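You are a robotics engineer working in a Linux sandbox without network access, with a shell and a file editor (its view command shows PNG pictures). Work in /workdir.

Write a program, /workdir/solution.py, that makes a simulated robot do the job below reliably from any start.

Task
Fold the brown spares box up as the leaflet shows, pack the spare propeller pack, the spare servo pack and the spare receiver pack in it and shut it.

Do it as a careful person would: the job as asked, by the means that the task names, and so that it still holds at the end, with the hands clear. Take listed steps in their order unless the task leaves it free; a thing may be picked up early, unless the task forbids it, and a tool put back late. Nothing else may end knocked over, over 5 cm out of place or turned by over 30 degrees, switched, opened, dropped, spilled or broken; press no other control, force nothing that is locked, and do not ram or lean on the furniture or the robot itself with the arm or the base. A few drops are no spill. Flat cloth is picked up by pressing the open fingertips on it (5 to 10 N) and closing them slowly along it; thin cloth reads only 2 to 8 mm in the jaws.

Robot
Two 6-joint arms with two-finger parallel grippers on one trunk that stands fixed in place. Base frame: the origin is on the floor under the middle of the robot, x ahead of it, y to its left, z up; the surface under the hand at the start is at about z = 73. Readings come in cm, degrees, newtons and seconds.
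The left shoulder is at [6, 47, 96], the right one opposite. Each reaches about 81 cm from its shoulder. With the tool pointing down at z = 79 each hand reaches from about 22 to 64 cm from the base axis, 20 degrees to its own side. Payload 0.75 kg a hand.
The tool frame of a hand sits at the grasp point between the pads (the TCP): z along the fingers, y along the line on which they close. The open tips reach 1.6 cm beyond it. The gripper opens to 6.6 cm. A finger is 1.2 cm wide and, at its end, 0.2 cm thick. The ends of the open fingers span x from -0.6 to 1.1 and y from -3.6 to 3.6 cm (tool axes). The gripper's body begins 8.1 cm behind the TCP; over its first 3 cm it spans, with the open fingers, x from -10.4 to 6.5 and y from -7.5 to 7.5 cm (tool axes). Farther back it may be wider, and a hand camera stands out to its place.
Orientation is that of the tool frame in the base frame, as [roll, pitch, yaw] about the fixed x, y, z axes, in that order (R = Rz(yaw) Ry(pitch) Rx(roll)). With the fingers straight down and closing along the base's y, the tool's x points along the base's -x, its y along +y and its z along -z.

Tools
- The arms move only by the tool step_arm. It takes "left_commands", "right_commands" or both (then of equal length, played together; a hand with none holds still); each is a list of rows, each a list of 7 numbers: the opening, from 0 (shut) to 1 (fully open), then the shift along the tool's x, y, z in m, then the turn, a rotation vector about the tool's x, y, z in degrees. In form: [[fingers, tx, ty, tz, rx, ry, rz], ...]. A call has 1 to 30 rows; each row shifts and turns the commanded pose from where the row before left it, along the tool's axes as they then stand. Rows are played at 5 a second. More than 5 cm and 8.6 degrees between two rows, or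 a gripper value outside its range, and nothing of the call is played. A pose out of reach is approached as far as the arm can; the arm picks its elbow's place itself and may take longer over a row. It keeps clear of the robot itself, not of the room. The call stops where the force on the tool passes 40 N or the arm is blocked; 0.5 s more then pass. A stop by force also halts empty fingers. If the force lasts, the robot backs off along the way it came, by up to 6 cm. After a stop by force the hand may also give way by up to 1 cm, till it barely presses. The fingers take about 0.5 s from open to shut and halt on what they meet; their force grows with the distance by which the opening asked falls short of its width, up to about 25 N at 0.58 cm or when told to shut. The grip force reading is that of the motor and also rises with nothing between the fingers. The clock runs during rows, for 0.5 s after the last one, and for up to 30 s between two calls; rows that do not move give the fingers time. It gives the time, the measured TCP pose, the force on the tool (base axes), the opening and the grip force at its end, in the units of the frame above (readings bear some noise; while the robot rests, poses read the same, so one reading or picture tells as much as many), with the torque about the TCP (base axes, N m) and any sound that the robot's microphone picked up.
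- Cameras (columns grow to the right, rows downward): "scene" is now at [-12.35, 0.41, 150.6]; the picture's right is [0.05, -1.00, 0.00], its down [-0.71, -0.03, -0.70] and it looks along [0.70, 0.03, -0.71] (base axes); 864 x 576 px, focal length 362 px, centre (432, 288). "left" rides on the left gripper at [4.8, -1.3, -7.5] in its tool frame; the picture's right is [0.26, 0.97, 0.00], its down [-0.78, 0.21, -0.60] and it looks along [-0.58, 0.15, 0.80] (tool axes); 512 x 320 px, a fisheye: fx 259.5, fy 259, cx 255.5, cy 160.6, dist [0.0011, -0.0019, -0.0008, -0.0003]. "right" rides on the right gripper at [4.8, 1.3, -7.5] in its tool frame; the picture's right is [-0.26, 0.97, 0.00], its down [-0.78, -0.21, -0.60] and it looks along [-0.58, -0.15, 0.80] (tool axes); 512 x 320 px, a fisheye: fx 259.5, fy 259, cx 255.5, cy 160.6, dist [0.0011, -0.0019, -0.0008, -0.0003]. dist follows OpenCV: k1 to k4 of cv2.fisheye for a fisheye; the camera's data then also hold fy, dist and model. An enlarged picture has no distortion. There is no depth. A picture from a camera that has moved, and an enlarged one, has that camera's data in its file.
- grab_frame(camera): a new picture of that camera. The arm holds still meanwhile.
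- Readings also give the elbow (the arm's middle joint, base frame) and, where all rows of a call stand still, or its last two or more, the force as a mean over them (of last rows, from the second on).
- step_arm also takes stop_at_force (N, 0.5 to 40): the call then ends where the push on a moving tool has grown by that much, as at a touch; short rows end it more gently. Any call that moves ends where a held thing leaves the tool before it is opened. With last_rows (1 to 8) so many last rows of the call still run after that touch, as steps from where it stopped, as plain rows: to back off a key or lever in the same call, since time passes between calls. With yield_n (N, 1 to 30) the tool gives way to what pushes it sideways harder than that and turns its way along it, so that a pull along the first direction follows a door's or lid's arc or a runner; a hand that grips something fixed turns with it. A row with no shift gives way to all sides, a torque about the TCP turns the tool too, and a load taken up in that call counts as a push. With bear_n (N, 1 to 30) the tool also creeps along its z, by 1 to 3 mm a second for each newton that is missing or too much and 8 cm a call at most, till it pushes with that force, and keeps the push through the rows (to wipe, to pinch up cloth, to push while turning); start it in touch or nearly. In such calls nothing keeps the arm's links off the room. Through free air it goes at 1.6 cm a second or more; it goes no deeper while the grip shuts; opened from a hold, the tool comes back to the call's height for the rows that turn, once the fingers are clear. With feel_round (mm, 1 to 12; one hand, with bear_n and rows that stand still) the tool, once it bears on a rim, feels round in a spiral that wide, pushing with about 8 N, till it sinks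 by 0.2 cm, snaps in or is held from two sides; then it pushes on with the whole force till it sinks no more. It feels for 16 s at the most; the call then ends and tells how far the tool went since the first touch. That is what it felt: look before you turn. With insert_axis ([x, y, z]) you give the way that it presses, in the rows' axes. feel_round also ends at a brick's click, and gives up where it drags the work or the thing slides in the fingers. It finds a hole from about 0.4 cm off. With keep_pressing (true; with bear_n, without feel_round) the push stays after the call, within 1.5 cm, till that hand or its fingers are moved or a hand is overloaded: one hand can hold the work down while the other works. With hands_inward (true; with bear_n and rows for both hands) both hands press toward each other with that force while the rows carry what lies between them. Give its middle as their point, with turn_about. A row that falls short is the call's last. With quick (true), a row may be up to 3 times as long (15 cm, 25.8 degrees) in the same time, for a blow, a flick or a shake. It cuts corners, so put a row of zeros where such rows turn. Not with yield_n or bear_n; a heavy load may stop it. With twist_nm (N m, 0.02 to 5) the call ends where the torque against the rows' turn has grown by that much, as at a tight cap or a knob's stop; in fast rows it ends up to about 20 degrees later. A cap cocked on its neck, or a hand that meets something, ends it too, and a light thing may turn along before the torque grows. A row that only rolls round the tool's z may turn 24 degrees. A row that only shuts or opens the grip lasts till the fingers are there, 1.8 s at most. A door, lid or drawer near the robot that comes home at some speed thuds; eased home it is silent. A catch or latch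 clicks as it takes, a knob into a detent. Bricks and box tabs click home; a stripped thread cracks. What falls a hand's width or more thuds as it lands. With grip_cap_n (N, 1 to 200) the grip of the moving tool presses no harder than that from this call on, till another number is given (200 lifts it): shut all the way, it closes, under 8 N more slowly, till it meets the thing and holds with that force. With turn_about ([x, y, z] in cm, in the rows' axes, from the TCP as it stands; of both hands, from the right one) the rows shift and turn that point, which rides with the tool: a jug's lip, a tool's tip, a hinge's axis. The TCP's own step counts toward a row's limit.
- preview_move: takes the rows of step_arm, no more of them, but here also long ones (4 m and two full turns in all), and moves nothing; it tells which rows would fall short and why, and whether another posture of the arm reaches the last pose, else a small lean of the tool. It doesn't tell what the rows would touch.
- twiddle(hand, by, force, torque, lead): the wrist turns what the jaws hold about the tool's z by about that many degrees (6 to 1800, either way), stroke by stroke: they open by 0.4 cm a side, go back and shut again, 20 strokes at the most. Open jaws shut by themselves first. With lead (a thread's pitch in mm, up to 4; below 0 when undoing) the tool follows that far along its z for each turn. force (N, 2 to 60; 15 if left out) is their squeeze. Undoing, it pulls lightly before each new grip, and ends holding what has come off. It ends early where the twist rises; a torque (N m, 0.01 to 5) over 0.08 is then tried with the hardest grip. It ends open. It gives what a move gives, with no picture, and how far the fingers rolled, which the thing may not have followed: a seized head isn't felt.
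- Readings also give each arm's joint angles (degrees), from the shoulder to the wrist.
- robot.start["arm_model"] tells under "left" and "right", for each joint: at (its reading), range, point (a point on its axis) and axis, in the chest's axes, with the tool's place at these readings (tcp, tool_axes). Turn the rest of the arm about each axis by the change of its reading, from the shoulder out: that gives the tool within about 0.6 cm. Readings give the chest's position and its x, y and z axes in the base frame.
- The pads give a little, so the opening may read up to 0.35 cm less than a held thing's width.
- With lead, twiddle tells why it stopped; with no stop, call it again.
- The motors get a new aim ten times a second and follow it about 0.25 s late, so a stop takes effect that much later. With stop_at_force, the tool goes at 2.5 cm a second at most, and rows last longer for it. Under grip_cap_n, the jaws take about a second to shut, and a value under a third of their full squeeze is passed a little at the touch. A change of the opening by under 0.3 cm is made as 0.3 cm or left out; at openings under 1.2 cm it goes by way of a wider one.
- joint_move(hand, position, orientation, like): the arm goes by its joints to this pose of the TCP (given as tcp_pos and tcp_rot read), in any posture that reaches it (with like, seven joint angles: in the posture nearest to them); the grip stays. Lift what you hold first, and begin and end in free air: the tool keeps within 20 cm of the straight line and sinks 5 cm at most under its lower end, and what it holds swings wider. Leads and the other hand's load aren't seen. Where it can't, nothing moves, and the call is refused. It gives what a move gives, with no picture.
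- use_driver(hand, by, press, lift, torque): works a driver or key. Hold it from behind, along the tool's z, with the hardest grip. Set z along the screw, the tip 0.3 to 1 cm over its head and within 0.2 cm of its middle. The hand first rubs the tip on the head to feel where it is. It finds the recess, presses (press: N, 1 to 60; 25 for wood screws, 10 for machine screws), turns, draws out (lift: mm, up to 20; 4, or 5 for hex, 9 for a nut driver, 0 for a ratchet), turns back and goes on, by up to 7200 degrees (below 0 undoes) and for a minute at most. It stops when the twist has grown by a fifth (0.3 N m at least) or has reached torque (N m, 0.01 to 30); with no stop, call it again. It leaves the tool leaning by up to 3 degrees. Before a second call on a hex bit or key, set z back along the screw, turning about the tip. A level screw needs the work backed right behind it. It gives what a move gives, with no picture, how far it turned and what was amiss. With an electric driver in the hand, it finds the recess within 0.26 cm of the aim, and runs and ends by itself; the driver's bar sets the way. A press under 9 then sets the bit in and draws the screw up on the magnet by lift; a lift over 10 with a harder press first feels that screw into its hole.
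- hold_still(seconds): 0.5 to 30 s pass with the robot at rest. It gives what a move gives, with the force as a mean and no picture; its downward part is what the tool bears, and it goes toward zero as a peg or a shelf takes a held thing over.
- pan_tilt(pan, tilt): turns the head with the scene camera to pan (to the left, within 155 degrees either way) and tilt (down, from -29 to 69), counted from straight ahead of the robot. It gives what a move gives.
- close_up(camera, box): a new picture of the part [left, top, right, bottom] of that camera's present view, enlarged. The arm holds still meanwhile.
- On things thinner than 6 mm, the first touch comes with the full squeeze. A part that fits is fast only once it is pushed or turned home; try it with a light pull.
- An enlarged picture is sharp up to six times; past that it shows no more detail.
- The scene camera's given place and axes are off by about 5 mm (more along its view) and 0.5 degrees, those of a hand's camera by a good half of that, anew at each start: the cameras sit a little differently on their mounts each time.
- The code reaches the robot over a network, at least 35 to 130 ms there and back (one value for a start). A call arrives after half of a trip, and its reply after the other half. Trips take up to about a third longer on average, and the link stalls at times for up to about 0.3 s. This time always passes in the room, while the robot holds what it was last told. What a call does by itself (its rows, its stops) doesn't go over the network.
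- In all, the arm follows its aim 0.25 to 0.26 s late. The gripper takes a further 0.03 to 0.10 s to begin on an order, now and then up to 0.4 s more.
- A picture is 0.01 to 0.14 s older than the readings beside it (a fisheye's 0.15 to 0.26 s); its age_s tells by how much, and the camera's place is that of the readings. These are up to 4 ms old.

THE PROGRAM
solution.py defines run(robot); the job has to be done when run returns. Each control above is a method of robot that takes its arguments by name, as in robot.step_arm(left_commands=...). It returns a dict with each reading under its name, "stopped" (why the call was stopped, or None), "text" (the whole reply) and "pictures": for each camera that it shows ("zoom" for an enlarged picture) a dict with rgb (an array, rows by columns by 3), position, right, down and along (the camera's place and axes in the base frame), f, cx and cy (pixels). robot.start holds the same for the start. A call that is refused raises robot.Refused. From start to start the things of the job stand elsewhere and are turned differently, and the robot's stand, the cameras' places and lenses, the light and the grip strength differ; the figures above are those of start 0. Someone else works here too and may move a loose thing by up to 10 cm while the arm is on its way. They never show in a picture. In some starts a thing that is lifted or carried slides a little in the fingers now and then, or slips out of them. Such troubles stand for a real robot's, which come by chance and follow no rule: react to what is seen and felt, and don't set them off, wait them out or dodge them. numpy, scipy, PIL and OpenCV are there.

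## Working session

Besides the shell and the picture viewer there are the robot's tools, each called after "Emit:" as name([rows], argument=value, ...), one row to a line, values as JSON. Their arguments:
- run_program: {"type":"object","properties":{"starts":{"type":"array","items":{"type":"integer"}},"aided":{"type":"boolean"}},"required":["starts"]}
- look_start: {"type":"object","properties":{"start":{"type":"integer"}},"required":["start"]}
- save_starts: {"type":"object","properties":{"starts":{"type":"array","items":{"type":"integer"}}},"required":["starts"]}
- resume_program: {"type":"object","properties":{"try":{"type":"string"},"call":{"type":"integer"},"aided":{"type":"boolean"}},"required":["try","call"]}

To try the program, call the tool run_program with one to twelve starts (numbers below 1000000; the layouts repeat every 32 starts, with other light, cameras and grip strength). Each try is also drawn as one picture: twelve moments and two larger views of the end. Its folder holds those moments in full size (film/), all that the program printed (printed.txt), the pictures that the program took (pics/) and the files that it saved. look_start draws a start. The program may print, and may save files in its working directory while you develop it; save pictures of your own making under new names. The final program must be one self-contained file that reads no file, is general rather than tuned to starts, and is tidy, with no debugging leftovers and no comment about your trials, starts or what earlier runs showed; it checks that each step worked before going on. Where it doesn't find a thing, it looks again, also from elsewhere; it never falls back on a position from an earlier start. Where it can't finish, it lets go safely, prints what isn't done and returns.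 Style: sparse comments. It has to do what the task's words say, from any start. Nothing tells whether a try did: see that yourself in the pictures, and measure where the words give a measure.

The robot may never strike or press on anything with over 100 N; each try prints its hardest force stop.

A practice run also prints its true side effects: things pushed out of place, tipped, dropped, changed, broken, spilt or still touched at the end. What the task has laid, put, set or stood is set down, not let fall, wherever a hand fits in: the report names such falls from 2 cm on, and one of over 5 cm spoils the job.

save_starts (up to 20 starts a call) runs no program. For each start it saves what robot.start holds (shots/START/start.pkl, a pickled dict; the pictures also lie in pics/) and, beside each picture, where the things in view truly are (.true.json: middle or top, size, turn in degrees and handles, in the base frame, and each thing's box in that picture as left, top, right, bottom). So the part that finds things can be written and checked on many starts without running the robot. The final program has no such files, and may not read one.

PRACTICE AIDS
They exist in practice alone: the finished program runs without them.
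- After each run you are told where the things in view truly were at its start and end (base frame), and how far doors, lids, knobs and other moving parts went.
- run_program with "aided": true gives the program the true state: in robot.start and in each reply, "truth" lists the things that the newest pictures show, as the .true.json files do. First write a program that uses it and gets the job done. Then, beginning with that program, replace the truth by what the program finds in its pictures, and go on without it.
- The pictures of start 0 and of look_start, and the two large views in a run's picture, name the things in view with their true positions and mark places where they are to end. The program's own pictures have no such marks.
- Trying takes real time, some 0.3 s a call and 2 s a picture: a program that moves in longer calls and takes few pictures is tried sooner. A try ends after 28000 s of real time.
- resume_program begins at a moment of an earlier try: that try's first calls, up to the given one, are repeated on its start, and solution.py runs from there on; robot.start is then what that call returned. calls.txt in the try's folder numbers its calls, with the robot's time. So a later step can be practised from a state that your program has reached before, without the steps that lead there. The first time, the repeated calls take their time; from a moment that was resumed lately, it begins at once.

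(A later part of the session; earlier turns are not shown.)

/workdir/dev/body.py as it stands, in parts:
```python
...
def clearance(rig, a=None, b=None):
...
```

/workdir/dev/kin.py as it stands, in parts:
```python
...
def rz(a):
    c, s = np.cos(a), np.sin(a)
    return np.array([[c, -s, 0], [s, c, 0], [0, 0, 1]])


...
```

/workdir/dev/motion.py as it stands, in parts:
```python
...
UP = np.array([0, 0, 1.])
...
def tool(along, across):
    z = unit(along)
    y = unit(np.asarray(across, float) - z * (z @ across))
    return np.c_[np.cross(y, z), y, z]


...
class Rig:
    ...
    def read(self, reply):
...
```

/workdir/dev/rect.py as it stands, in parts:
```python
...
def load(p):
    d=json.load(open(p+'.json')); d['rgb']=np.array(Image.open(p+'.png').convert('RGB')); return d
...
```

Emit:
run_program(starts=[1], aided=true)

```text
start 1: the program ran to its end; ended at 69 s after 36 calls; force stops 0; side effects: spares box is still touched; picture: runs/015_start1/film.png
truly, at the start (base frame, cm): brown spares box middle [43.8, 7.8, 73.1], turned -174.0 degrees; spare propeller pack middle [42.7, -34.8, 73.9], turned -165.0 degrees; brown spares box inside top [43.8, 7.6, 73.3], turned -174.0 degrees; spare servo pack middle [37.0, 32.9, 74.0], turned 39.0 degrees; spare receiver pack middle [47.3, 41.4, 74.0], turned 45.0 degrees; brown spares box inner wall middle [42.1, 24.6, 73.1], turned to 0.0 degrees (shut 90.0, open 0.0); brown spares box wall top middle [42.4, 22.0, 73.1], turned to -0.0 degrees (shut 90.0, open 0.0); brown spares box front wall middle [42.6, 19.3, 73.1], turned to -0.0 degrees (shut 90.0, open 0.0); brown spares box left front ear middle [53.6, 20.6, 73.1], turned to -0.0 degrees (shut 90.0, open 0.0);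 brown spares box right front ear middle [31.7, 18.4, 73.1], turned to -0.0 degrees (shut 90.0, open 0.0); brown spares box right back ear middle [34.0, -4.7, 73.1], turned to 0.0 degrees (shut 90.0, open 0.0); brown spares box left side middle [54.8, 8.9, 73.1], turned to 0.0 degrees (shut 90.0, open 0.0); brown spares box right side middle [32.8, 6.7, 73.1], turned to 0.0 degrees (shut 90.0, open 0.0); brown spares box right lid wing middle [36.1, -15.9, 73.1], turned to 0.0 degrees (shut 90.0, open 0.0); brown spares box back wall middle [44.9, -3.7, 73.1], turned to -0.0 degrees (shut 90.0, open 0.0); brown spares box lid middle [46.0, -14.6, 73.1], turned to 0.0 degrees (shut 90.0, open 0.0)
truly, at the end (base frame, cm): brown spares box middle [44.2, 8.2, 73.1], turned -176.0 degrees; spare propeller pack middle [42.7, -34.8, 73.9], turned -165.0 degrees; brown spares box inside top [44.2, 8.0, 73.3], turned -176.0 degrees; spare servo pack middle [37.0, 32.9, 74.0], turned 39.0 degrees; spare receiver pack middle [47.3, 41.4, 74.0], turned 45.0 degrees; brown spares box back wall middle [45.0, -3.3, 73.1], turned to 0.2 degrees (shut 90.0, open 0.0); brown spares box left side middle [55.2, 8.9, 73.2], turned to 0.2 degrees (shut 90.0, open 0.0); brown spares box left back ear middle [56.0, -2.5, 73.2], turned to 0.3 degrees (shut 90.0, open 0.0); brown spares box right side middle [33.2, 7.5, 73.2], turned to 2.4 degrees (shut 90.0, open 0.0); brown spares box right back ear middle [34.0, -4.0, 73.2], turned to 0.2 degrees (shut 90.0, open 0.0); brown spares box front wall middle [43.5, 19.7, 73.2], turned to 0.1 degrees (shut 90.0, open 0.0); brown spares box lid middle [45.7, -14.3, 73.2], turned to -0.2 degrees (shut 90.0, open 0.0); brown spares box left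 front ear middle [54.4, 20.6, 73.2], turned to -0.0 degrees (shut 90.0, open 0.0); brown spares box left lid wing middle [55.8, -13.9, 73.2], turned to 0.0 degrees (shut 90.0, open 0.0); brown spares box wall top middle [43.3, 22.4, 73.2], turned to -0.0 degrees (shut 90.0, open 0.0); brown spares box right front ear middle [32.5, 19.2, 73.2], turned to -0.0 degrees (shut 90.0, open 0.0)
truly, parts that move: brown spares box inner wall turns from 90 (shut) to 0 (open) degrees: 0 at the start, 0 to 0 on the way, -0 at the end; brown spares box wall top turns from 90 (shut) to 0 (open) degrees: -0 at the start, -0 to -0 on the way, -0 at the end; brown spares box front wall turns from 90 (shut) to 0 (open) degrees: -0 at the start, -0 to 0.1 on the way, 0.1 at the end; brown spares box left front ear turns from 90 (shut) to 0 (open) degrees: -0 at the start, -0 to -0 on the way, -0 at the end; brown spares box right front ear turns from 90 (shut) to 0 (open) degrees: -0 at the start, -0 to -0 on the way, -0 at the end; brown spares box right back ear turns from 90 (shut) to 0 (open) degrees: 0 at the start, 0 to 0.2 on the way, 0.2 at the end; brown spares box left side turns from 90 (shut) to 0 (open) degrees: 0 at the start, 0 to 0.2 on the way, 0.2 at the end; brown spares box right side turns from 90 (shut) to 0 (open) degrees: 0 at the start, 0 to 17 on the way, 2.4 at the end
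04, 0.22] F[-2.7, -4.2, 36.2]  hands 7.1 plat 7.6 15.7 q [105, 12, 26, -166] [62, 50, 32, -82]
push A err[0.46, 0.35, 0.04] F[-18.1, 1.5, 5.3] B err[0.33, -0.03, 0.21] F[1.8, -7.4, 33.7]  hands 6.1 plat 9.2 15.7 q [103, 11, 27, -163] [62, 50, 32, -82]
a10 A err[-0.05, 0.39, -0.47] F[-18.4, -1.0, -5.4] B err[0.35, -0.01, 0.22] F[4.5, -4.9, 32.3]  
  z=0.35 x=12.85 box [44.0, 8.0, 73.1] -175.0 t0 rs=4
a20 A err[-0.13, 0.49, -0.57] F[-19.0, -1.5, -5.9] B err[0.39, 0.0, 0.2] F[6.7, -3.0, 32.2]  
  z=1.05 x=12.71 box [44.0, 8.1, 73.1] -175.0 t0 rs=12
a25 A err[-0.19, 0.62, -0.85] F[-18.5, -0.9, -5.4] B err[0.43, 0.01, 0.2] F[6.9, -2.6, 31.9]  
  z=1.15 x=12.59 box [44.1, 8.1, 73.1] -176.0 t0 rs=14
a30 A err[-0.3, 0.72, -0.99] F[-18.0, -1.2, -5.3] B err[0.46, 0.0, 0.23] F[8.0, -1.9, 31.2]  
  z=1.38 x=12.50 box [44.2, 8.1, 73.1] -176.0 t0 rs=17
free box [44.2, 8.2, 73.1] -176.0 t0 rs=2
STOPPED None ['left hand out of reach, approached as far as the arm can: row 2 (row 2: joint 6 at its end (1 is at the shoulder); short by 0.7 cm and 5.0 degrees)']
press A err[0.0, 0.0, 0.0] F[3.4, -4.8, -3.1] B err[0.55, 0.02, 0.24] F[-0.8, -1.9, 34.5]  hands 8.0 plat 7.0 15.7 q [108, 22, 28, -174] [62, 50, 32, -82]
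push A err[1.74, 0.95, 0.58] F[-2.3, 2.9, 0.4] B err[0.55, 0.03, 0.23] F[6.8, 0.3, 33.8]  hands 7.2 plat 8.7 15.7 q [107, 20, 28, -171] [62, 50, 32, -82]
a20 A err[2.36, 1.01, 1.33] F[-0.8, 0.1, -3.4] B err[0.54, 0.03, 0.23] F[6.6, 0.4, 33.3]  
  z=2.96 x=8.90 box [44.2, 8.2, 73.1] -176.0 t0 rs=2
a30 A err[2.28, 1.23, 1.04] F[-0.6, -0.4, -3.4] B err[0.54, 0.03, 0.23] F[6.4, 0.5, 33.5]  
  z=3.42 x=8.60 box [44.2, 8.2, 73.1] -176.0 t0 rs=2
a45 A err[1.86, 1.11, 0.85] F[-0.8, -0.2, -3.4] B err[0.54, 0.03, 0.24] F[6.1, 0.5, 33.0]  
  z=4.21 x=8.28 box [44.2, 8.2, 73.1] -176.0 t0 rs=2
a60 A err[1.37, 0.9, 0.73] F[-0.9, -0.1, -3.2] B err[0.53, 0.03, 0.24] F[6.2, 0.5, 33.0]  
  z=4.85 x=7.80 box [44.2, 8.2, 73.1] -176.0 t0 rs=2
a75 A err[1.25, 0.81, 0.85] F[-3.9, 4.2, 0.4] B err[0.53, 0.03, 0.24] F[6.2, 0.5, 32.6]  
  z=4.72 x=6.78 box [44.2, 8.2, 73.1] -176.0 t0 rs=2
a90 A err[1.25, 0.97, 0.63] F[-4.2, 4.3, 0.8] B err[0.53, 0.03, 0.24] F[6.3, 0.3, 32.3]  
  z=4.63 x=5.54 box [44.2, 8.2, 73.1] -176.0 t0 rs=2
a105 A err[1.01, 1.1, 0.44] F[-4.4, 3.9, 0.7] B err[0.53, 0.03, 0.24] F[6.4, 0.5, 32.3]  
  z=4.31 x=4.54 box [44.2, 8.2, 73.1] -176.0 t0 rs=2
free box [44.2, 8.2, 73.1] -176.0 t0 rs=2
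free box [44.2, 8.2, 73.1] -176.0 t0 rs=2
free box [44.2, 8.2, 73.1] -176.0 t0 rs=2
```

```bash
cd /workdir
cat > /tmp/t.py <<'E'
import pickle
exec(open('dev/kin.py').read()+open('dev/motion.py').read()+open('dev/body.py').read())
class R_: start=pickle.load(open('shots/1/start.pkl','rb'))
rig=Rig(R_)
def tilt(a,b,e,f): return np.tan(np.radians(a))*e+np.tan(np.radians(b))*f-UP
for cx,cy in ((43,6),(39,6)):
  Rb=rz(np.pi); P=lambda x,y,z=0: np.array([cx,cy,73])+Rb@[x,y,z]; ex,ey=Rb[:,0],Rb[:,1]
  RB=tool([0.1,0.95,-1],[-1,0,0])
  for s in (1,-1):
    for spin in (1,-1):
      for al,be,y in ((12,15,-2),(12,30,-2)):
        RA=tool(tilt(al,be,-s*ex,ey),spin*ex); o=RA[:,1]*3.3*np.sign(RA[:,1]@(-s*ex))
        for px in (0,):
          print(cx,'side',s,'spin',spin,al,be,'|',clearance(rig,(P(s*15,y)+o,RA,1),(P(px,5,.3),RB,0)),'|',clearance(rig,(P(s*7.3,y,3.3)+o,RA,1),(P(px,5,.3),RB,0))[:10])
E
python3 /tmp/t.py
```

```text
43 side 1 spin 1 12 15 | hands 8.0 plat 7.2 16.6 q [111, 6, 18, -155] [83, 71, 28, -105] | hands 3.4 
43 side 1 spin 1 12 30 | hands 10.4 plat 7.4 16.6 q [120, -105, 9, -43] [83, 71, 28, -105] | hands 5.9 
43 side 1 spin -1 12 15 | hands 6.7 plat 7.2 16.6 q [110, 7, 19, 24] [83, 71, 28, -105] | hands 0.7 
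43 side 1 spin -1 12 30 | hands 8.6 plat 7.4 16.6 q [119, -100, 9, 132] [83, 71, 28, -105] | hands 4.2 
43 side -1 spin 1 12 15 | hands 9.9 plat 34.9 16.6 q -- [83, 71, 28, -105] | hands 5.8 
43 side -1 spin 1 12 30 | hands 10.6 plat 17.4 16.6 q [30, -33, 74, -107] [83, 71, 28, -105] | hands 7.3 
43 side -1 spin -1 12 15 | hands 7.9 plat 34.9 16.6 q -- [83, 71, 28, -105] | hands 2.5 
43 side -1 spin -1 12 30 | hands 10.2 plat 17.3 16.6 q [28, -32, 75, 72] [83, 71, 28, -105] | hands 4.7 
39 side 1 spin 1 12 15 | hands 8.0 plat 3.2 14.9 q [115, 13, 16, -167] [91, 82, 25, -115] | hands 3.4 
39 side 1 spin 1 12 30 | hands 10.4 plat 3.4 14.9 q [125, -135, 9, -17] [91, 82, 25, -115] | hands 5.9 
39 side 1 spin -1 12 15 | hands 6.7 plat 3.2 14.9 q [114, 13, 17, 13] [91, 82, 25, -115] | hands 0.7 
39 side 1 spin -1 12 30 | hands 8.6 plat 3.4 14.9 q [124, -132, 8, 159] [91, 82, 25, -115] | hands 4.2 
39 side -1 spin 1 12 15 | hands 9.9 plat 16.3 14.9 q [35, -19, 78, -118] [91, 82, 25, -115] | hands 5.8 
39 side -1 spin 1 12 30 | hands 10.6 plat 18.5 14.9 q [55, -36, 63, -101] [91, 82, 25, -115] | hands 7.3 
39 side -1 spin -1 12 15 | hands 7.9 plat 16.0 14.9 q [33, -19, 79, 61] [91, 82, 25, -115] | hands 2.5 
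39 side -1 spin -1 12 30 | hands 10.2 plat 18.4 14.9 q [54, -35, 63, 79] [91, 82, 25, -115] | hands 4.7 
```

```bash
cd /workdir; ls; ls dev; cat dev/kin.py dev/motion.py
```

```text
__pycache__
dev
pics
runs
shots
solution.py
start0
body.py
dbg.py
exp1.py
exp2.py
fitk.py
geo.py
kin.py
last.sh
mk.sh
mont.py
motion.py
plot.py
rect.py
tops.py
import numpy as np
from scipy.spatial.transform import Rotation as Rot

UPPER, FORE, HAND, BEND = 30.585, 30.0, 19.97, np.radians(11.23)
TOOL = np.array([[0, 0, 1.], [0, 1, 0], [-1, 0, 0]])
LIMITS = np.radians([[-175, 175], [-104, 70], [2, 178], [-175, 175], [-105, 126], [-175, 175]])


def rx(a):
    c, s = np.cos(a), np.sin(a)
    return np.array([[1, 0, 0], [0, c, -s], [0, s, c]])


def ry(a):
    c, s = np.cos(a), np.sin(a)
    return np.array([[c, 0, s], [0, 1, 0], [-s, 0, c]])


def rz(a):
    c, s = np.cos(a), np.sin(a)
    return np.array([[c, -s, 0], [s, c, 0], [0, 0, 1]])


def wrap(a):
    return (a + np.pi) % (2 * np.pi) - np.pi


class Chain:
    def __init__(self, shoulder):
        self.s = np.array(shoulder, float)

    def fk(self, q, jac=False):
        A = rz(q[0])
        elbow = self.s + A @ ry(q[1] + BEND) @ [0, 0, UPPER]
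        B = A @ ry(q[1] + q[2] - np.pi / 2)
        wrist = elbow + B[:, 0] * FORE
        C = B @ rx(q[3])
        D = C @ ry(q[4])
        p = wrist + D[:, 0] * HAND
        R = D @ rx(q[5]) @ TOOL
        if not jac:
            return p, R
        axes = np.array([[0, 0, 1], A[:, 1], A[:, 1], B[:, 0], C[:, 1], D[:, 0]])
        pts = np.array([self.s, self.s, elbow, wrist, wrist, wrist])
        return p, R, np.vstack([np.cross(axes, p - pts).T, axes.T])

    def ik(self, p, R, near=None):
        w = p - R[:, 2] * HAND - self.s
        d = np.linalg.norm(w)
        if d > UPPER + FORE - 0.02:
            return None
        q0 = np.arctan2(w[1], w[0])
        up = np.arctan2(w[2], np.hypot(w[0], w[1]))
        a = np.arccos((UPPER ** 2 + d * d - FORE ** 2) / (2 * UPPER * d))
        b = np.arccos((FORE ** 2 + d * d - UPPER ** 2) / (2 * FORE * d))
        q1 = np.pi / 2 - up - a - BEND
        q2 = b - up - q1 + np.pi / 2
        M = (rz(q0) @ ry(b - up)).T @ R @ TOOL.T
        q4 = np.arccos(np.clip(M[0, 0], -1, 1))
        q3, q5 = np.arctan2(M[1, 0], -M[2, 0]), np.arctan2(M[0, 1], M[0, 2])
        q = np.array([q0, q1, q2, q3, q4, q5])
        if near is not None:
            f = np.array([q0, q1, q2, wrap(q3 + np.pi), -q4, wrap(q5 + np.pi)])
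            if np.abs(f - near).sum() < np.abs(q - near).sum():
                return f
        return q


TIP = np.array([0.25, 0, 1.6])
STIFF = np.array([72, 225, 240, 58, 85, 20])
UP = np.array([0, 0, 1.])


def unit(v):
    v = np.asarray(v, float)
    return v / np.linalg.norm(v)


def tool(along, across):
    z = unit(along)
    y = unit(np.asarray(across, float) - z * (z @ across))
    return np.c_[np.cross(y, z), y, z]


def turn_between(A, B):
    return Rot.from_matrix(A.T @ B).as_rotvec()


class Stuck(Exception):
    pass


class Hand:
    def __init__(self, name, side):
        self.name, self.side = name, side
        self.chain = Chain([6, 47 * side, 96])
        self.cmd = self.tip = self.R = self.q = None
        self.lead, self.force, self.grip = np.zeros(6), np.zeros(3), 1.0
        self.shift, self.twist = np.zeros(3), np.eye(3)

    def joints(self, tip, R):
        Rm = R @ self.twist.T
        return self.chain.ik(tip - self.shift - Rm @ TIP, Rm, self.q)

    def command(self, q, force):
        p, R, J = self.chain.fk(q, True)
        lever = J[2] + np.cross(J[3:].T, -12 * R[:, 2])[:, 2]
        sag = np.radians(lever * [0, 0.025, 0.016, 0.1, 0.06, 0])
        band = np.radians([0.27, 0.0140 * abs(lever[1]), 0.34, 0.12, 0.15, 0.12])
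        self.lead = np.clip(self.lead + 4 * (q - self.q), -band, band)
        self.q = q
        Jt = J[:3] + np.cross(J[3:].T, R @ TIP).T
        qc = q + sag + self.lead + Jt.T @ force / 100 / STIFF
        return self.chain.fk(qc)

    def rows(self, path):
        out = []
        for w in path:
            tip, R = np.asarray(w.get('tip', self.tip), float), w.get('R', self.R)
            force, grip = np.asarray(w.get('force', self.force), float), w.get('grip', self.grip)
            t0, R0, f0, g0 = self.tip, self.R, self.force, self.grip
            turn = turn_between(R0, R)
            n = max(np.linalg.norm(tip - t0) * 5 / w.get('speed', 10), np.degrees(np.linalg.norm(turn)) / 6.5,
                    np.linalg.norm(force - f0) / 3, w.get('rows', 1))
            n = int(np.ceil(n - 1e-6))
            for k in range(1, n + 1):
                s = k / n
                q = self.joints(t0 + (tip - t0) * s, R0 @ Rot.from_rotvec(turn * s).as_matrix())
                if q is None:
                    raise Stuck(f'the {self.name} hand cannot reach {np.round(tip)}')
                p, Rc = self.command(q, f0 + (force - f0) * s)
                step, spin = p - self.cmd[0], turn_between(self.cmd[1], Rc)
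                m = int(np.ceil(max(np.linalg.norm(step) / 4.8, np.degrees(np.linalg.norm(spin)) / 8.4, 1e-6)))
                for _ in range(m):
                    out.append([g0 + (grip - g0) * s, *(self.cmd[1].T @ step / m / 100), *np.degrees(spin / m)])
                    self.cmd = (self.cmd[0] + step / m, self.cmd[1] @ Rot.from_rotvec(spin / m).as_matrix())
            self.tip, self.R, self.force, self.grip = tip, R, force, grip
        return out


class Rig:
    def __init__(self, robot):
        self.robot = robot
        self.A, self.B = Hand('left', 1), Hand('right', -1)
        self.read(robot.start)
        for h in (self.A, self.B):
            self.sync(h)

    def read(self, reply):
        self.last = reply
        for h in (self.A, self.B):
            R = Rot.from_euler('xyz', reply[h.name + '_tcp_rot'], degrees=True).as_matrix()
            h.read = (np.array(reply[h.name + '_tcp_pos'], float), R)
            h.at = h.read[0] + R @ TIP + h.shift
            h.gap = reply[h.name + '_finger_gap']
            h.felt = np.array(reply.get(h.name + '_mean force', reply[h.name + '_wrist_force']), float)

    def sync(self, h):
        h.q = h.chain.ik(*h.read, h.q)
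        h.lead, h.force = np.zeros(6), np.zeros(3)
        h.tip, h.R = h.at, h.read[1] @ h.twist
        h.cmd = h.command(h.q, h.force)

    def jump(self, h, tip, R):
        q = h.joints(np.asarray(tip, float), R)
        h.lead, h.force = np.zeros(6), np.zeros(3)
        h.cmd = h.command(q, h.force)
        h.tip, h.R = np.asarray(tip, float), R
        angles = Rot.from_matrix(h.cmd[1]).as_euler('xyz', degrees=True)
        like = np.insert(np.degrees(q) * [-h.side, 1, 1, -h.side, 1, -h.side], 2, 0)
        self.read(self.robot.joint_move(hand=h.name, position=h.cmd[0].tolist(), orientation=angles.tolist(), like=like.tolist()))

    def move(self, a=(), b=(), **extra):
        rows = {h: h.rows(path) for h, path in ((self.A, a), (self.B, b)) if len(path)}
        n = max(len(r) for r in rows.values())
        for h, r in rows.items():
            r += [[h.grip, 0, 0, 0, 0, 0, 0]] * (n - len(r))
        for k in range(0, n, 30):
            reply = self.robot.step_arm(**{h.name + '_commands': np.array(r[k:k + 30]).tolist() for h, r in rows.items()}, **extra)
            self.read(reply)
            short = [line for line in reply['text'].splitlines() if 'out of reach' in line]
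            if reply['stopped'] or short:
                print('STOPPED', reply['stopped'], short)
                for h in rows:
                    self.sync(h)
                return False
        return True
```

```bash
cd /workdir; cat dev/body.py dev/dbg.py dev/exp2.py dev/mk.sh dev/last.sh
```

```text
def _block(x0, x1, y0, y1, z0, z1, step=0.8):
    g = [np.linspace(a, b, max(2, int(abs(b - a) / step) + 2)) for a, b in ((x0, x1), (y0, y1), (z0, z1))]
    P = np.stack(np.meshgrid(*g, indexing='ij'), -1)
    keep = np.ones(P.shape[:3], bool)
    keep[1:-1, 1:-1, 1:-1] = False
    return P[keep]


def hand_points(gap, side):
    parts = [_block(-2, 2.3, -7.5, 7.5, -7.3, -10.5), _block(-4.3, -2, -6, 6, -8.5, -11), _block(-4.3, 1.5, -2.5, 2.5, -11, -14),
             _block(-11, -4, -2.4, 2.4, -9.5, -14), _block(3.5, 6.3, -1.3 * side - 1.3, -1.3 * side + 1.3, -6.4, -9), _block(-2.9, 2.9, -2.9, 2.9, -13, -23)]
    fingers = []
    for z in np.linspace(1.6, -7.3, 24):
        x0, x1 = np.interp(-z, [-1.6, 5.2, 6, 7.3], [-0.3, -2.8, -2.5, -1.5]), np.interp(-z, [-1.6, 5.2, 6, 7.3], [0.8, 3.2, 3.0, 1.5])
        y0, y1 = np.interp(-z, [-1.6, 6], [0, 0.3]), np.interp(-z, [-1.6, 4.6, 7.3], [0.2, 2.6, 2.6])
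        b = _block(x0, x1, gap / 2 + y0, gap / 2 + y1, z, z, 0.5)
        fingers += [b, b * [1, -1, 1]]
    return np.vstack(parts), np.vstack(fingers)


def arm_points(h, tip, R, grip):
    body, fingers = hand_points(grip * 6.6, h.side)
    p = np.asarray(tip) - R @ TIP
    q = h.chain.ik(p, R)
    pts = [p + body @ R.T, p + fingers @ R.T]
    if q is not None:
        Bm = rz(q[0]) @ ry(q[1] + q[2] - np.pi / 2)
        pts.append(p - R[:, 2] * HAND + _block(-30, 0, -2.8, 2.8, -2.8, 2.8, 1.5) @ Bm.T)
    return np.vstack(pts), q


def clearance(rig, a=None, b=None):
    from scipy.spatial import cKDTree
    a = a or (rig.A.tip, rig.A.R, rig.A.grip)
    b = b or (rig.B.tip, rig.B.R, rig.B.grip)
    (PA, qa), (PB, qb) = arm_points(rig.A, *a), arm_points(rig.B, *b)
    d = cKDTree(PA).query(PB)[0].min()
    plat = [np.hypot(np.maximum(P[:, 0] - 14.3, 0), np.maximum(P[:, 2] - 91.2, 0)).min() for P in (PA, PB)]
    qs = ['--' if q is None else np.round(np.degrees(q[2:])).astype(int).tolist() for q in (qa, qb)]
    return f'hands {d:.1f} plat {plat[0]:.1f} {plat[1]:.1f} q {qs[0]} {qs[1]}'


SHORT = {'right side': 'rs', 'left side': 'ls', 'right front ear': 'rfe', 'left front ear': 'lfe', 'front wall': 'fw', 'wall top': 'top',
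         'inner wall': 'iw', 'right back ear': 'rbe', 'left back ear': 'lbe', 'back wall': 'bw', 'lid': 'lid', 'right lid wing': 'rw',
         'left lid wing': 'lw', 'lid flap': 'flap'}
TRUE = {}


def truth(reply):
    t = {x['name']: x for x in reply.get('truth', [])}
    TRUE.update(t)
    s = ' '.join(f"{v}={t['brown spares box ' + k]['now']:.0f}" for k, v in SHORT.items() if 'brown spares box ' + k in t and abs(t['brown spares box ' + k]['now']) > 0.5)
    b = t.get('brown spares box')
    return (f"box {b['centre']} {b['yaw']} t{b['tilt']} " if b else '') + s


def snap(rig, label, centre=(40, 0, 77), half=19):
    c = rig.robot.start['pictures'].get('scene') if rig.robot.start.get('pictures') else None
    if c is None or 'scene' in TRUE:
        if 'scene' not in TRUE:
            TRUE['scene'] = rig.robot.grab_frame(camera='scene')['pictures']['scene']
        c = TRUE['scene']
    v = np.array(centre) - c['position']
    z = v @ c['along']
    u, w, h = c['cx'] + c['f'] * (v @ c['right']) / z, c['cy'] + c['f'] * (v @ c['down']) / z, half * c['f'] / z
    r = rig.robot.close_up(camera='scene', box=[int(u - 1.5 * h), int(w - h), int(u + 1.5 * h), int(w + h)])
    print(label, truth(r))
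    return r


def tell(rig, label, clear=True):
    print(label, *(f"{n} err{np.round(h.at - h.tip, 2).tolist()} F{np.round(h.felt, 1).tolist()}" for n, h in (('A', rig.A), ('B', rig.B))),
          [l for l in rig.last['text'].splitlines() if 'sound' in l or 'hear' in l or 'click' in l] or '', clearance(rig) if clear else '')


def true_box():
    b = TRUE['brown spares box']
    R = rz(np.radians(b['yaw']))
    c = np.array([*b['centre'][:2], 73.0])
    return (lambda x, y, z=0: c + R @ [x, y, z]), R


def hsnap(rig, h, label):
    r = rig.robot.grab_frame(camera=h.name)
    print(label, truth(r))
    return r


LOG = []
_read = Rig.read


def _logged(self, reply):
    _read(self, reply)
    if self.A.cmd is not None:
        import pickle
        LOG.append({h.name: dict(cmd=h.cmd, read=h.read, felt=h.felt, moment=reply[h.name + '_moment'], aim=h.tip, force=h.force, q=h.q, lead=h.lead) for h in (self.A, self.B)})
        pickle.dump(LOG, open('log.pkl', 'wb'))


Rig.read = _logged


def run(robot):
    rig = Rig(robot); A, B = rig.A, rig.B
    truth(robot.start)
    P, Rb = true_box()
    ex, ey = Rb[:, 0], Rb[:, 1]
    RB = tool([0.15, 0.9, -1], [-1, 0, 0])
    rig.jump(B, P(-4, 4, 12), RB)
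    rig.move([], [dict(tip=P(-4, 4, 2), grip=0), dict(tip=P(-4, 4, .6), speed=2), dict(force=-28 * UP), dict(rows=3)])
    y = -1
    for k, (lean, F, angles) in enumerate(((0.2, 17, (10, 20, 25, 30)), (0.4, 8, (20, 30, 45, 60, 75, 90, 105)))):
        RA = tool(-ex * lean + ey * 0.2 - UP, ex)
        off = -RA[:, 1] * 3.3
        if k == 0:
            rig.jump(A, P(15.0, y, 12) + off, RA)
        rig.move([dict(tip=P(15.0, y, 4) + off, R=RA, grip=1), dict(tip=P(15.0, y, 1.5) + off), dict(tip=P(15.0, y, 0.15) + off, speed=2), dict(rows=3)])
        tell(rig, 'press')
        za = (A.at - off)[2] - 73
        rig.move([dict(tip=P(13.4, y, za) + off, speed=2), dict(force=- F * ex, rows=3), dict(rows=3)], [dict(rows=4), dict(force=-28 * UP + 0.6 * F * ex, rows=3)])
        tell(rig, 'push')
        x0 = (A.at - off - P(0, 0)) @ ex
        for a in angles:
            t = np.radians(a)
            n = ex * np.cos(t) + UP * np.sin(t); tang = -ex * np.sin(t) + UP * np.cos(t)
            rig.move([dict(tip=P(x0 - 4.75 * (1 - np.cos(t)), y, za + np.interp(a, [60, 75], [4.75, 4.0]) * np.sin(t)) + off, force=-np.interp(a, [30, 75], [F, 1]) * n + 6 * min(a / 15, 1) * tang, speed=2), dict(rows=3)])
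            tell(rig, f'a{a}', False); hsnap(rig, A, f'  z={(A.at - off)[2] - 73 - za:.2f} x={(A.at - off - P(0, 0)) @ ex:.2f}')
        if k == 0:
            rig.move([dict(force=[0, 0, 0]), dict(tip=P(15, y, 3) + off, speed=4)], [dict(force=-28 * UP)])
        else:
            rig.move([dict(force=[0, 0, 0]), dict(tip=A.tip + ex * 2.5 + UP * 0, speed=4), dict(tip=A.tip + ex * 2 + UP * 6)], [dict(force=-28 * UP)])
        hsnap(rig, A, 'free')
        P, Rb = true_box()
        ex, ey = Rb[:, 0], Rb[:, 1]
    snap(rig, 'free', P(10, 0, 2), 12)
    robot.hold_still(seconds=20)
    snap(rig, 'free', P(10, 0, 2), 12)
#!/bin/bash
cd /workdir; cat dev/kin.py dev/motion.py dev/body.py dev/dbg.py "$@" > solution.py; python3 -m py_compile solution.py
#!/bin/bash
# montage of the pictures of the newest run: last.sh cols width [first] [count] [pattern]
d=${RUN:-$(ls -d runs/* | tail -1)}; echo $d
fs=$(ls $d/pics/*${5}.png | grep -v /000_ | tail -n +${3:-1} | head -${4:-99})
python3 dev/mont.py $1 $2 $fs
```

View /workdir/start0/pics/000_scene.png

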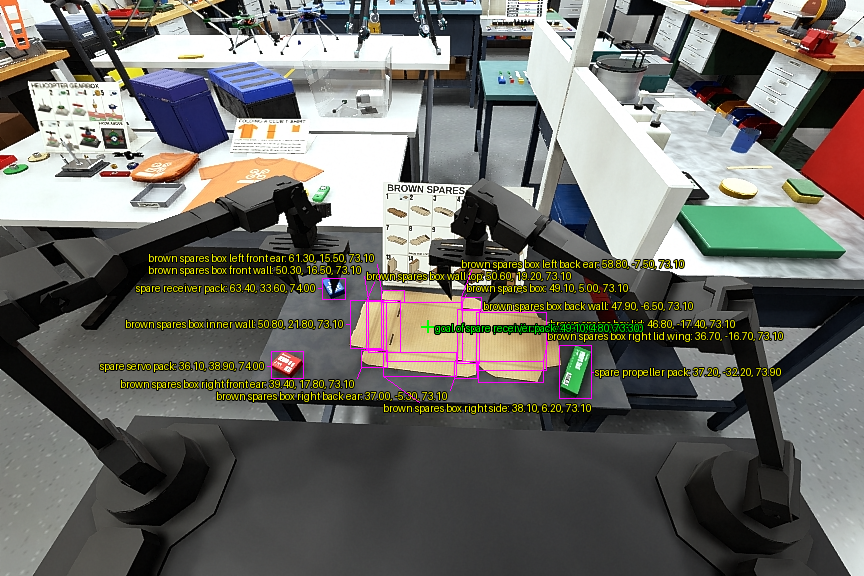

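```bash
cd /workdir; ls runs; ls runs/001*/pics | head -20; python3 - <<'E'
import json
for s in (1,):
    t=json.load(open(f'shots/{s}/pics/000_scene.true.json'))
    t=t if isinstance(t,list) else t.get('things',t)
    for x in t[:30]: print(x)
E
```

```text
003_start0
004_start0
005_start0
006_start0
007_start0
008_start2
009_start2
010_start1
011_start1
012_start1
013_start1
014_start1
015_start1
{'name': 'brown spares box', 'centre': [43.8, 7.8, 73.1], 'size': [17.3, 18.3, 0.3], 'yaw': -174.0, 'tilt': 0, 'foot_top_z': [73.0, 73.3], 'box': [369, 233, 448, 296]}
{'name': 'spare propeller pack', 'centre': [42.7, -34.8, 73.9], 'size': [13.5, 4.0, 1.8], 'yaw': -165.0, 'tilt': 0, 'foot_top_z': [73.0, 74.8], 'box': [565, 242, 608, 293]}
{'name': 'brown spares box inside', 'top': [43.8, 7.6, 73.3], 'size': [14.6, 14.6], 'yaw': -174.0}
{'name': 'spare servo pack', 'centre': [37.0, 32.9, 74.0], 'size': [6.0, 4.5, 2.0], 'yaw': 39.0, 'tilt': 0, 'foot_top_z': [73.0, 75.0], 'box': [282, 267, 313, 297]}
{'name': 'spare receiver pack', 'centre': [47.3, 41.4, 74.0], 'size': [7.0, 4.5, 2.0], 'yaw': 45.0, 'tilt': 0, 'foot_top_z': [73.0, 75.0], 'box': [256, 233, 289, 262]}
{'name': 'brown spares box inner wall', 'centre': [42.1, 24.6, 73.1], 'handles': [[42.0, 26.1, 73.1]], 'moves': 'turns', 'axis': [1.0, 0.1, 0.0], 'pivot': [42.3, 22.3, 73.1], 'now': 0.0, 'shut_open': [90.0, 0.0], 'box': [325, 240, 348, 296]}
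{'name': 'brown spares box wall top', 'centre': [42.4, 22.0, 73.1], 'moves': 'turns', 'axis': [1.0, 0.1, 0.0], 'pivot': [42.4, 21.6, 73.1], 'now': -0.0, 'shut_open': [90.0, 0.0], 'box': [345, 239, 351, 296]}
{'name': 'brown spares box front wall', 'centre': [42.6, 19.3, 73.1], 'moves': 'turns', 'axis': [1.0, 0.1, 0.0], 'pivot': [42.9, 16.9, 73.1], 'now': -0.0, 'shut_open': [90.0, 0.0], 'box': [348, 237, 370, 297]}
{'name': 'brown spares box left front ear', 'centre': [53.6, 20.6, 73.1], 'handles': [[52.4, 22.8, 73.1]], 'moves': 'turns', 'axis': [1.0, 0.1, 0.0], 'pivot': [53.9, 17.7, 73.1], 'now': -0.0, 'shut_open': [90.0, 0.0], 'box': [347, 224, 371, 238]}
{'name': 'brown spares box right front ear', 'centre': [31.7, 18.4, 73.1], 'handles': [[31.9, 20.7, 73.1]], 'moves': 'turns', 'axis': [1.0, 0.1, 0.0], 'pivot': [31.9, 15.5, 73.1], 'now': -0.0, 'shut_open': [90.0, 0.0], 'box': [343, 296, 370, 314]}
{'name': 'brown spares box right back ear', 'centre': [34.0, -4.7, 73.1], 'handles': [[34.6, -6.6, 73.1]], 'moves': 'turns', 'axis': [-1.0, -0.1, 0.0], 'pivot': [33.7, -2.1, 73.1], 'now': 0.0, 'shut_open': [90.0, 0.0], 'box': [447, 289, 472, 307]}
{'name': 'brown spares box left side', 'centre': [54.8, 8.9, 73.1], 'moves': 'turns', 'axis': [0.1, -1.0, 0.0], 'pivot': [52.4, 8.7, 73.1], 'now': 0.0, 'shut_open': [90.0, 0.0], 'box': [371, 219, 440, 237]}
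{'name': 'brown spares box right side', 'centre': [32.8, 6.7, 73.1], 'moves': 'turns', 'axis': [-0.1, 1.0, 0.0], 'pivot': [35.2, 6.9, 73.1], 'now': 0.0, 'shut_open': [90.0, 0.0], 'box': [370, 290, 449, 313]}
{'name': 'brown spares box right lid wing', 'centre': [36.1, -15.9, 73.1], 'handles': [[34.9, -17.1, 73.1]], 'moves': 'turns', 'axis': [-0.1, 1.0, 0.0], 'pivot': [37.9, -15.4, 73.1], 'now': 0.0, 'shut_open': [90.0, 0.0], 'box': [471, 282, 539, 300]}
{'name': 'brown spares box back wall', 'centre': [44.9, -3.7, 73.1], 'moves': 'turns', 'axis': [-1.0, -0.1, 0.0], 'pivot': [44.7, -1.3, 73.1], 'now': -0.0, 'shut_open': [90.0, 0.0], 'box': [442, 232, 469, 290]}
{'name': 'brown spares box lid', 'centre': [46.0, -14.6, 73.1], 'moves': 'turns', 'axis': [-1.0, -0.1, 0.0], 'pivot': [45.2, -6.0, 73.1], 'now': 0.0, 'shut_open': [90.0, 0.0], 'box': [460, 229, 542, 287]}ls: cannot access 'runs/001*/pics': No such file or directory
```

```bash
cd /workdir; ls pics; ls runs/003_start0/pics runs/004_start0/pics | head -40; python3 - <<'E'
from PIL import Image
import glob
for f in glob.glob('runs/003_start0/pics/*zoom*.png'): print(f, Image.open(f).size)
E
```

```text
runs/003_start0/pics:
000_left.json
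000_left.png
000_right.json
000_right.png
000_scene.json
000_scene.png
003_scene.json
003_scene.png
004_zoom.json
004_zoom.png
005_zoom.json
005_zoom.png
006_zoom.json
006_zoom.png
007_zoom.json
007_zoom.png
008_zoom.json
008_zoom.png
009_zoom.json
009_zoom.png
010_zoom.json
010_zoom.png
011_zoom.json
011_zoom.png

runs/004_start0/pics:
000_left.json
000_left.png
000_right.json
000_right.png
000_scene.json
000_scene.png
003_zoom.json
003_zoom.png
004_zoom.json
004_zoom.png
007_zoom.json
007_zoom.png
010_zoom.json
runs/003_start0/pics/011_zoom.png (864, 576)
runs/003_start0/pics/004_zoom.png (864, 576)
runs/003_start0/pics/008_zoom.png (864, 576)
runs/003_start0/pics/005_zoom.png (864, 576)
runs/003_start0/pics/007_zoom.png (864, 576)
runs/003_start0/pics/009_zoom.png (864, 576)
runs/003_start0/pics/006_zoom.png (864, 576)
runs/003_start0/pics/010_zoom.png (864, 576)
```

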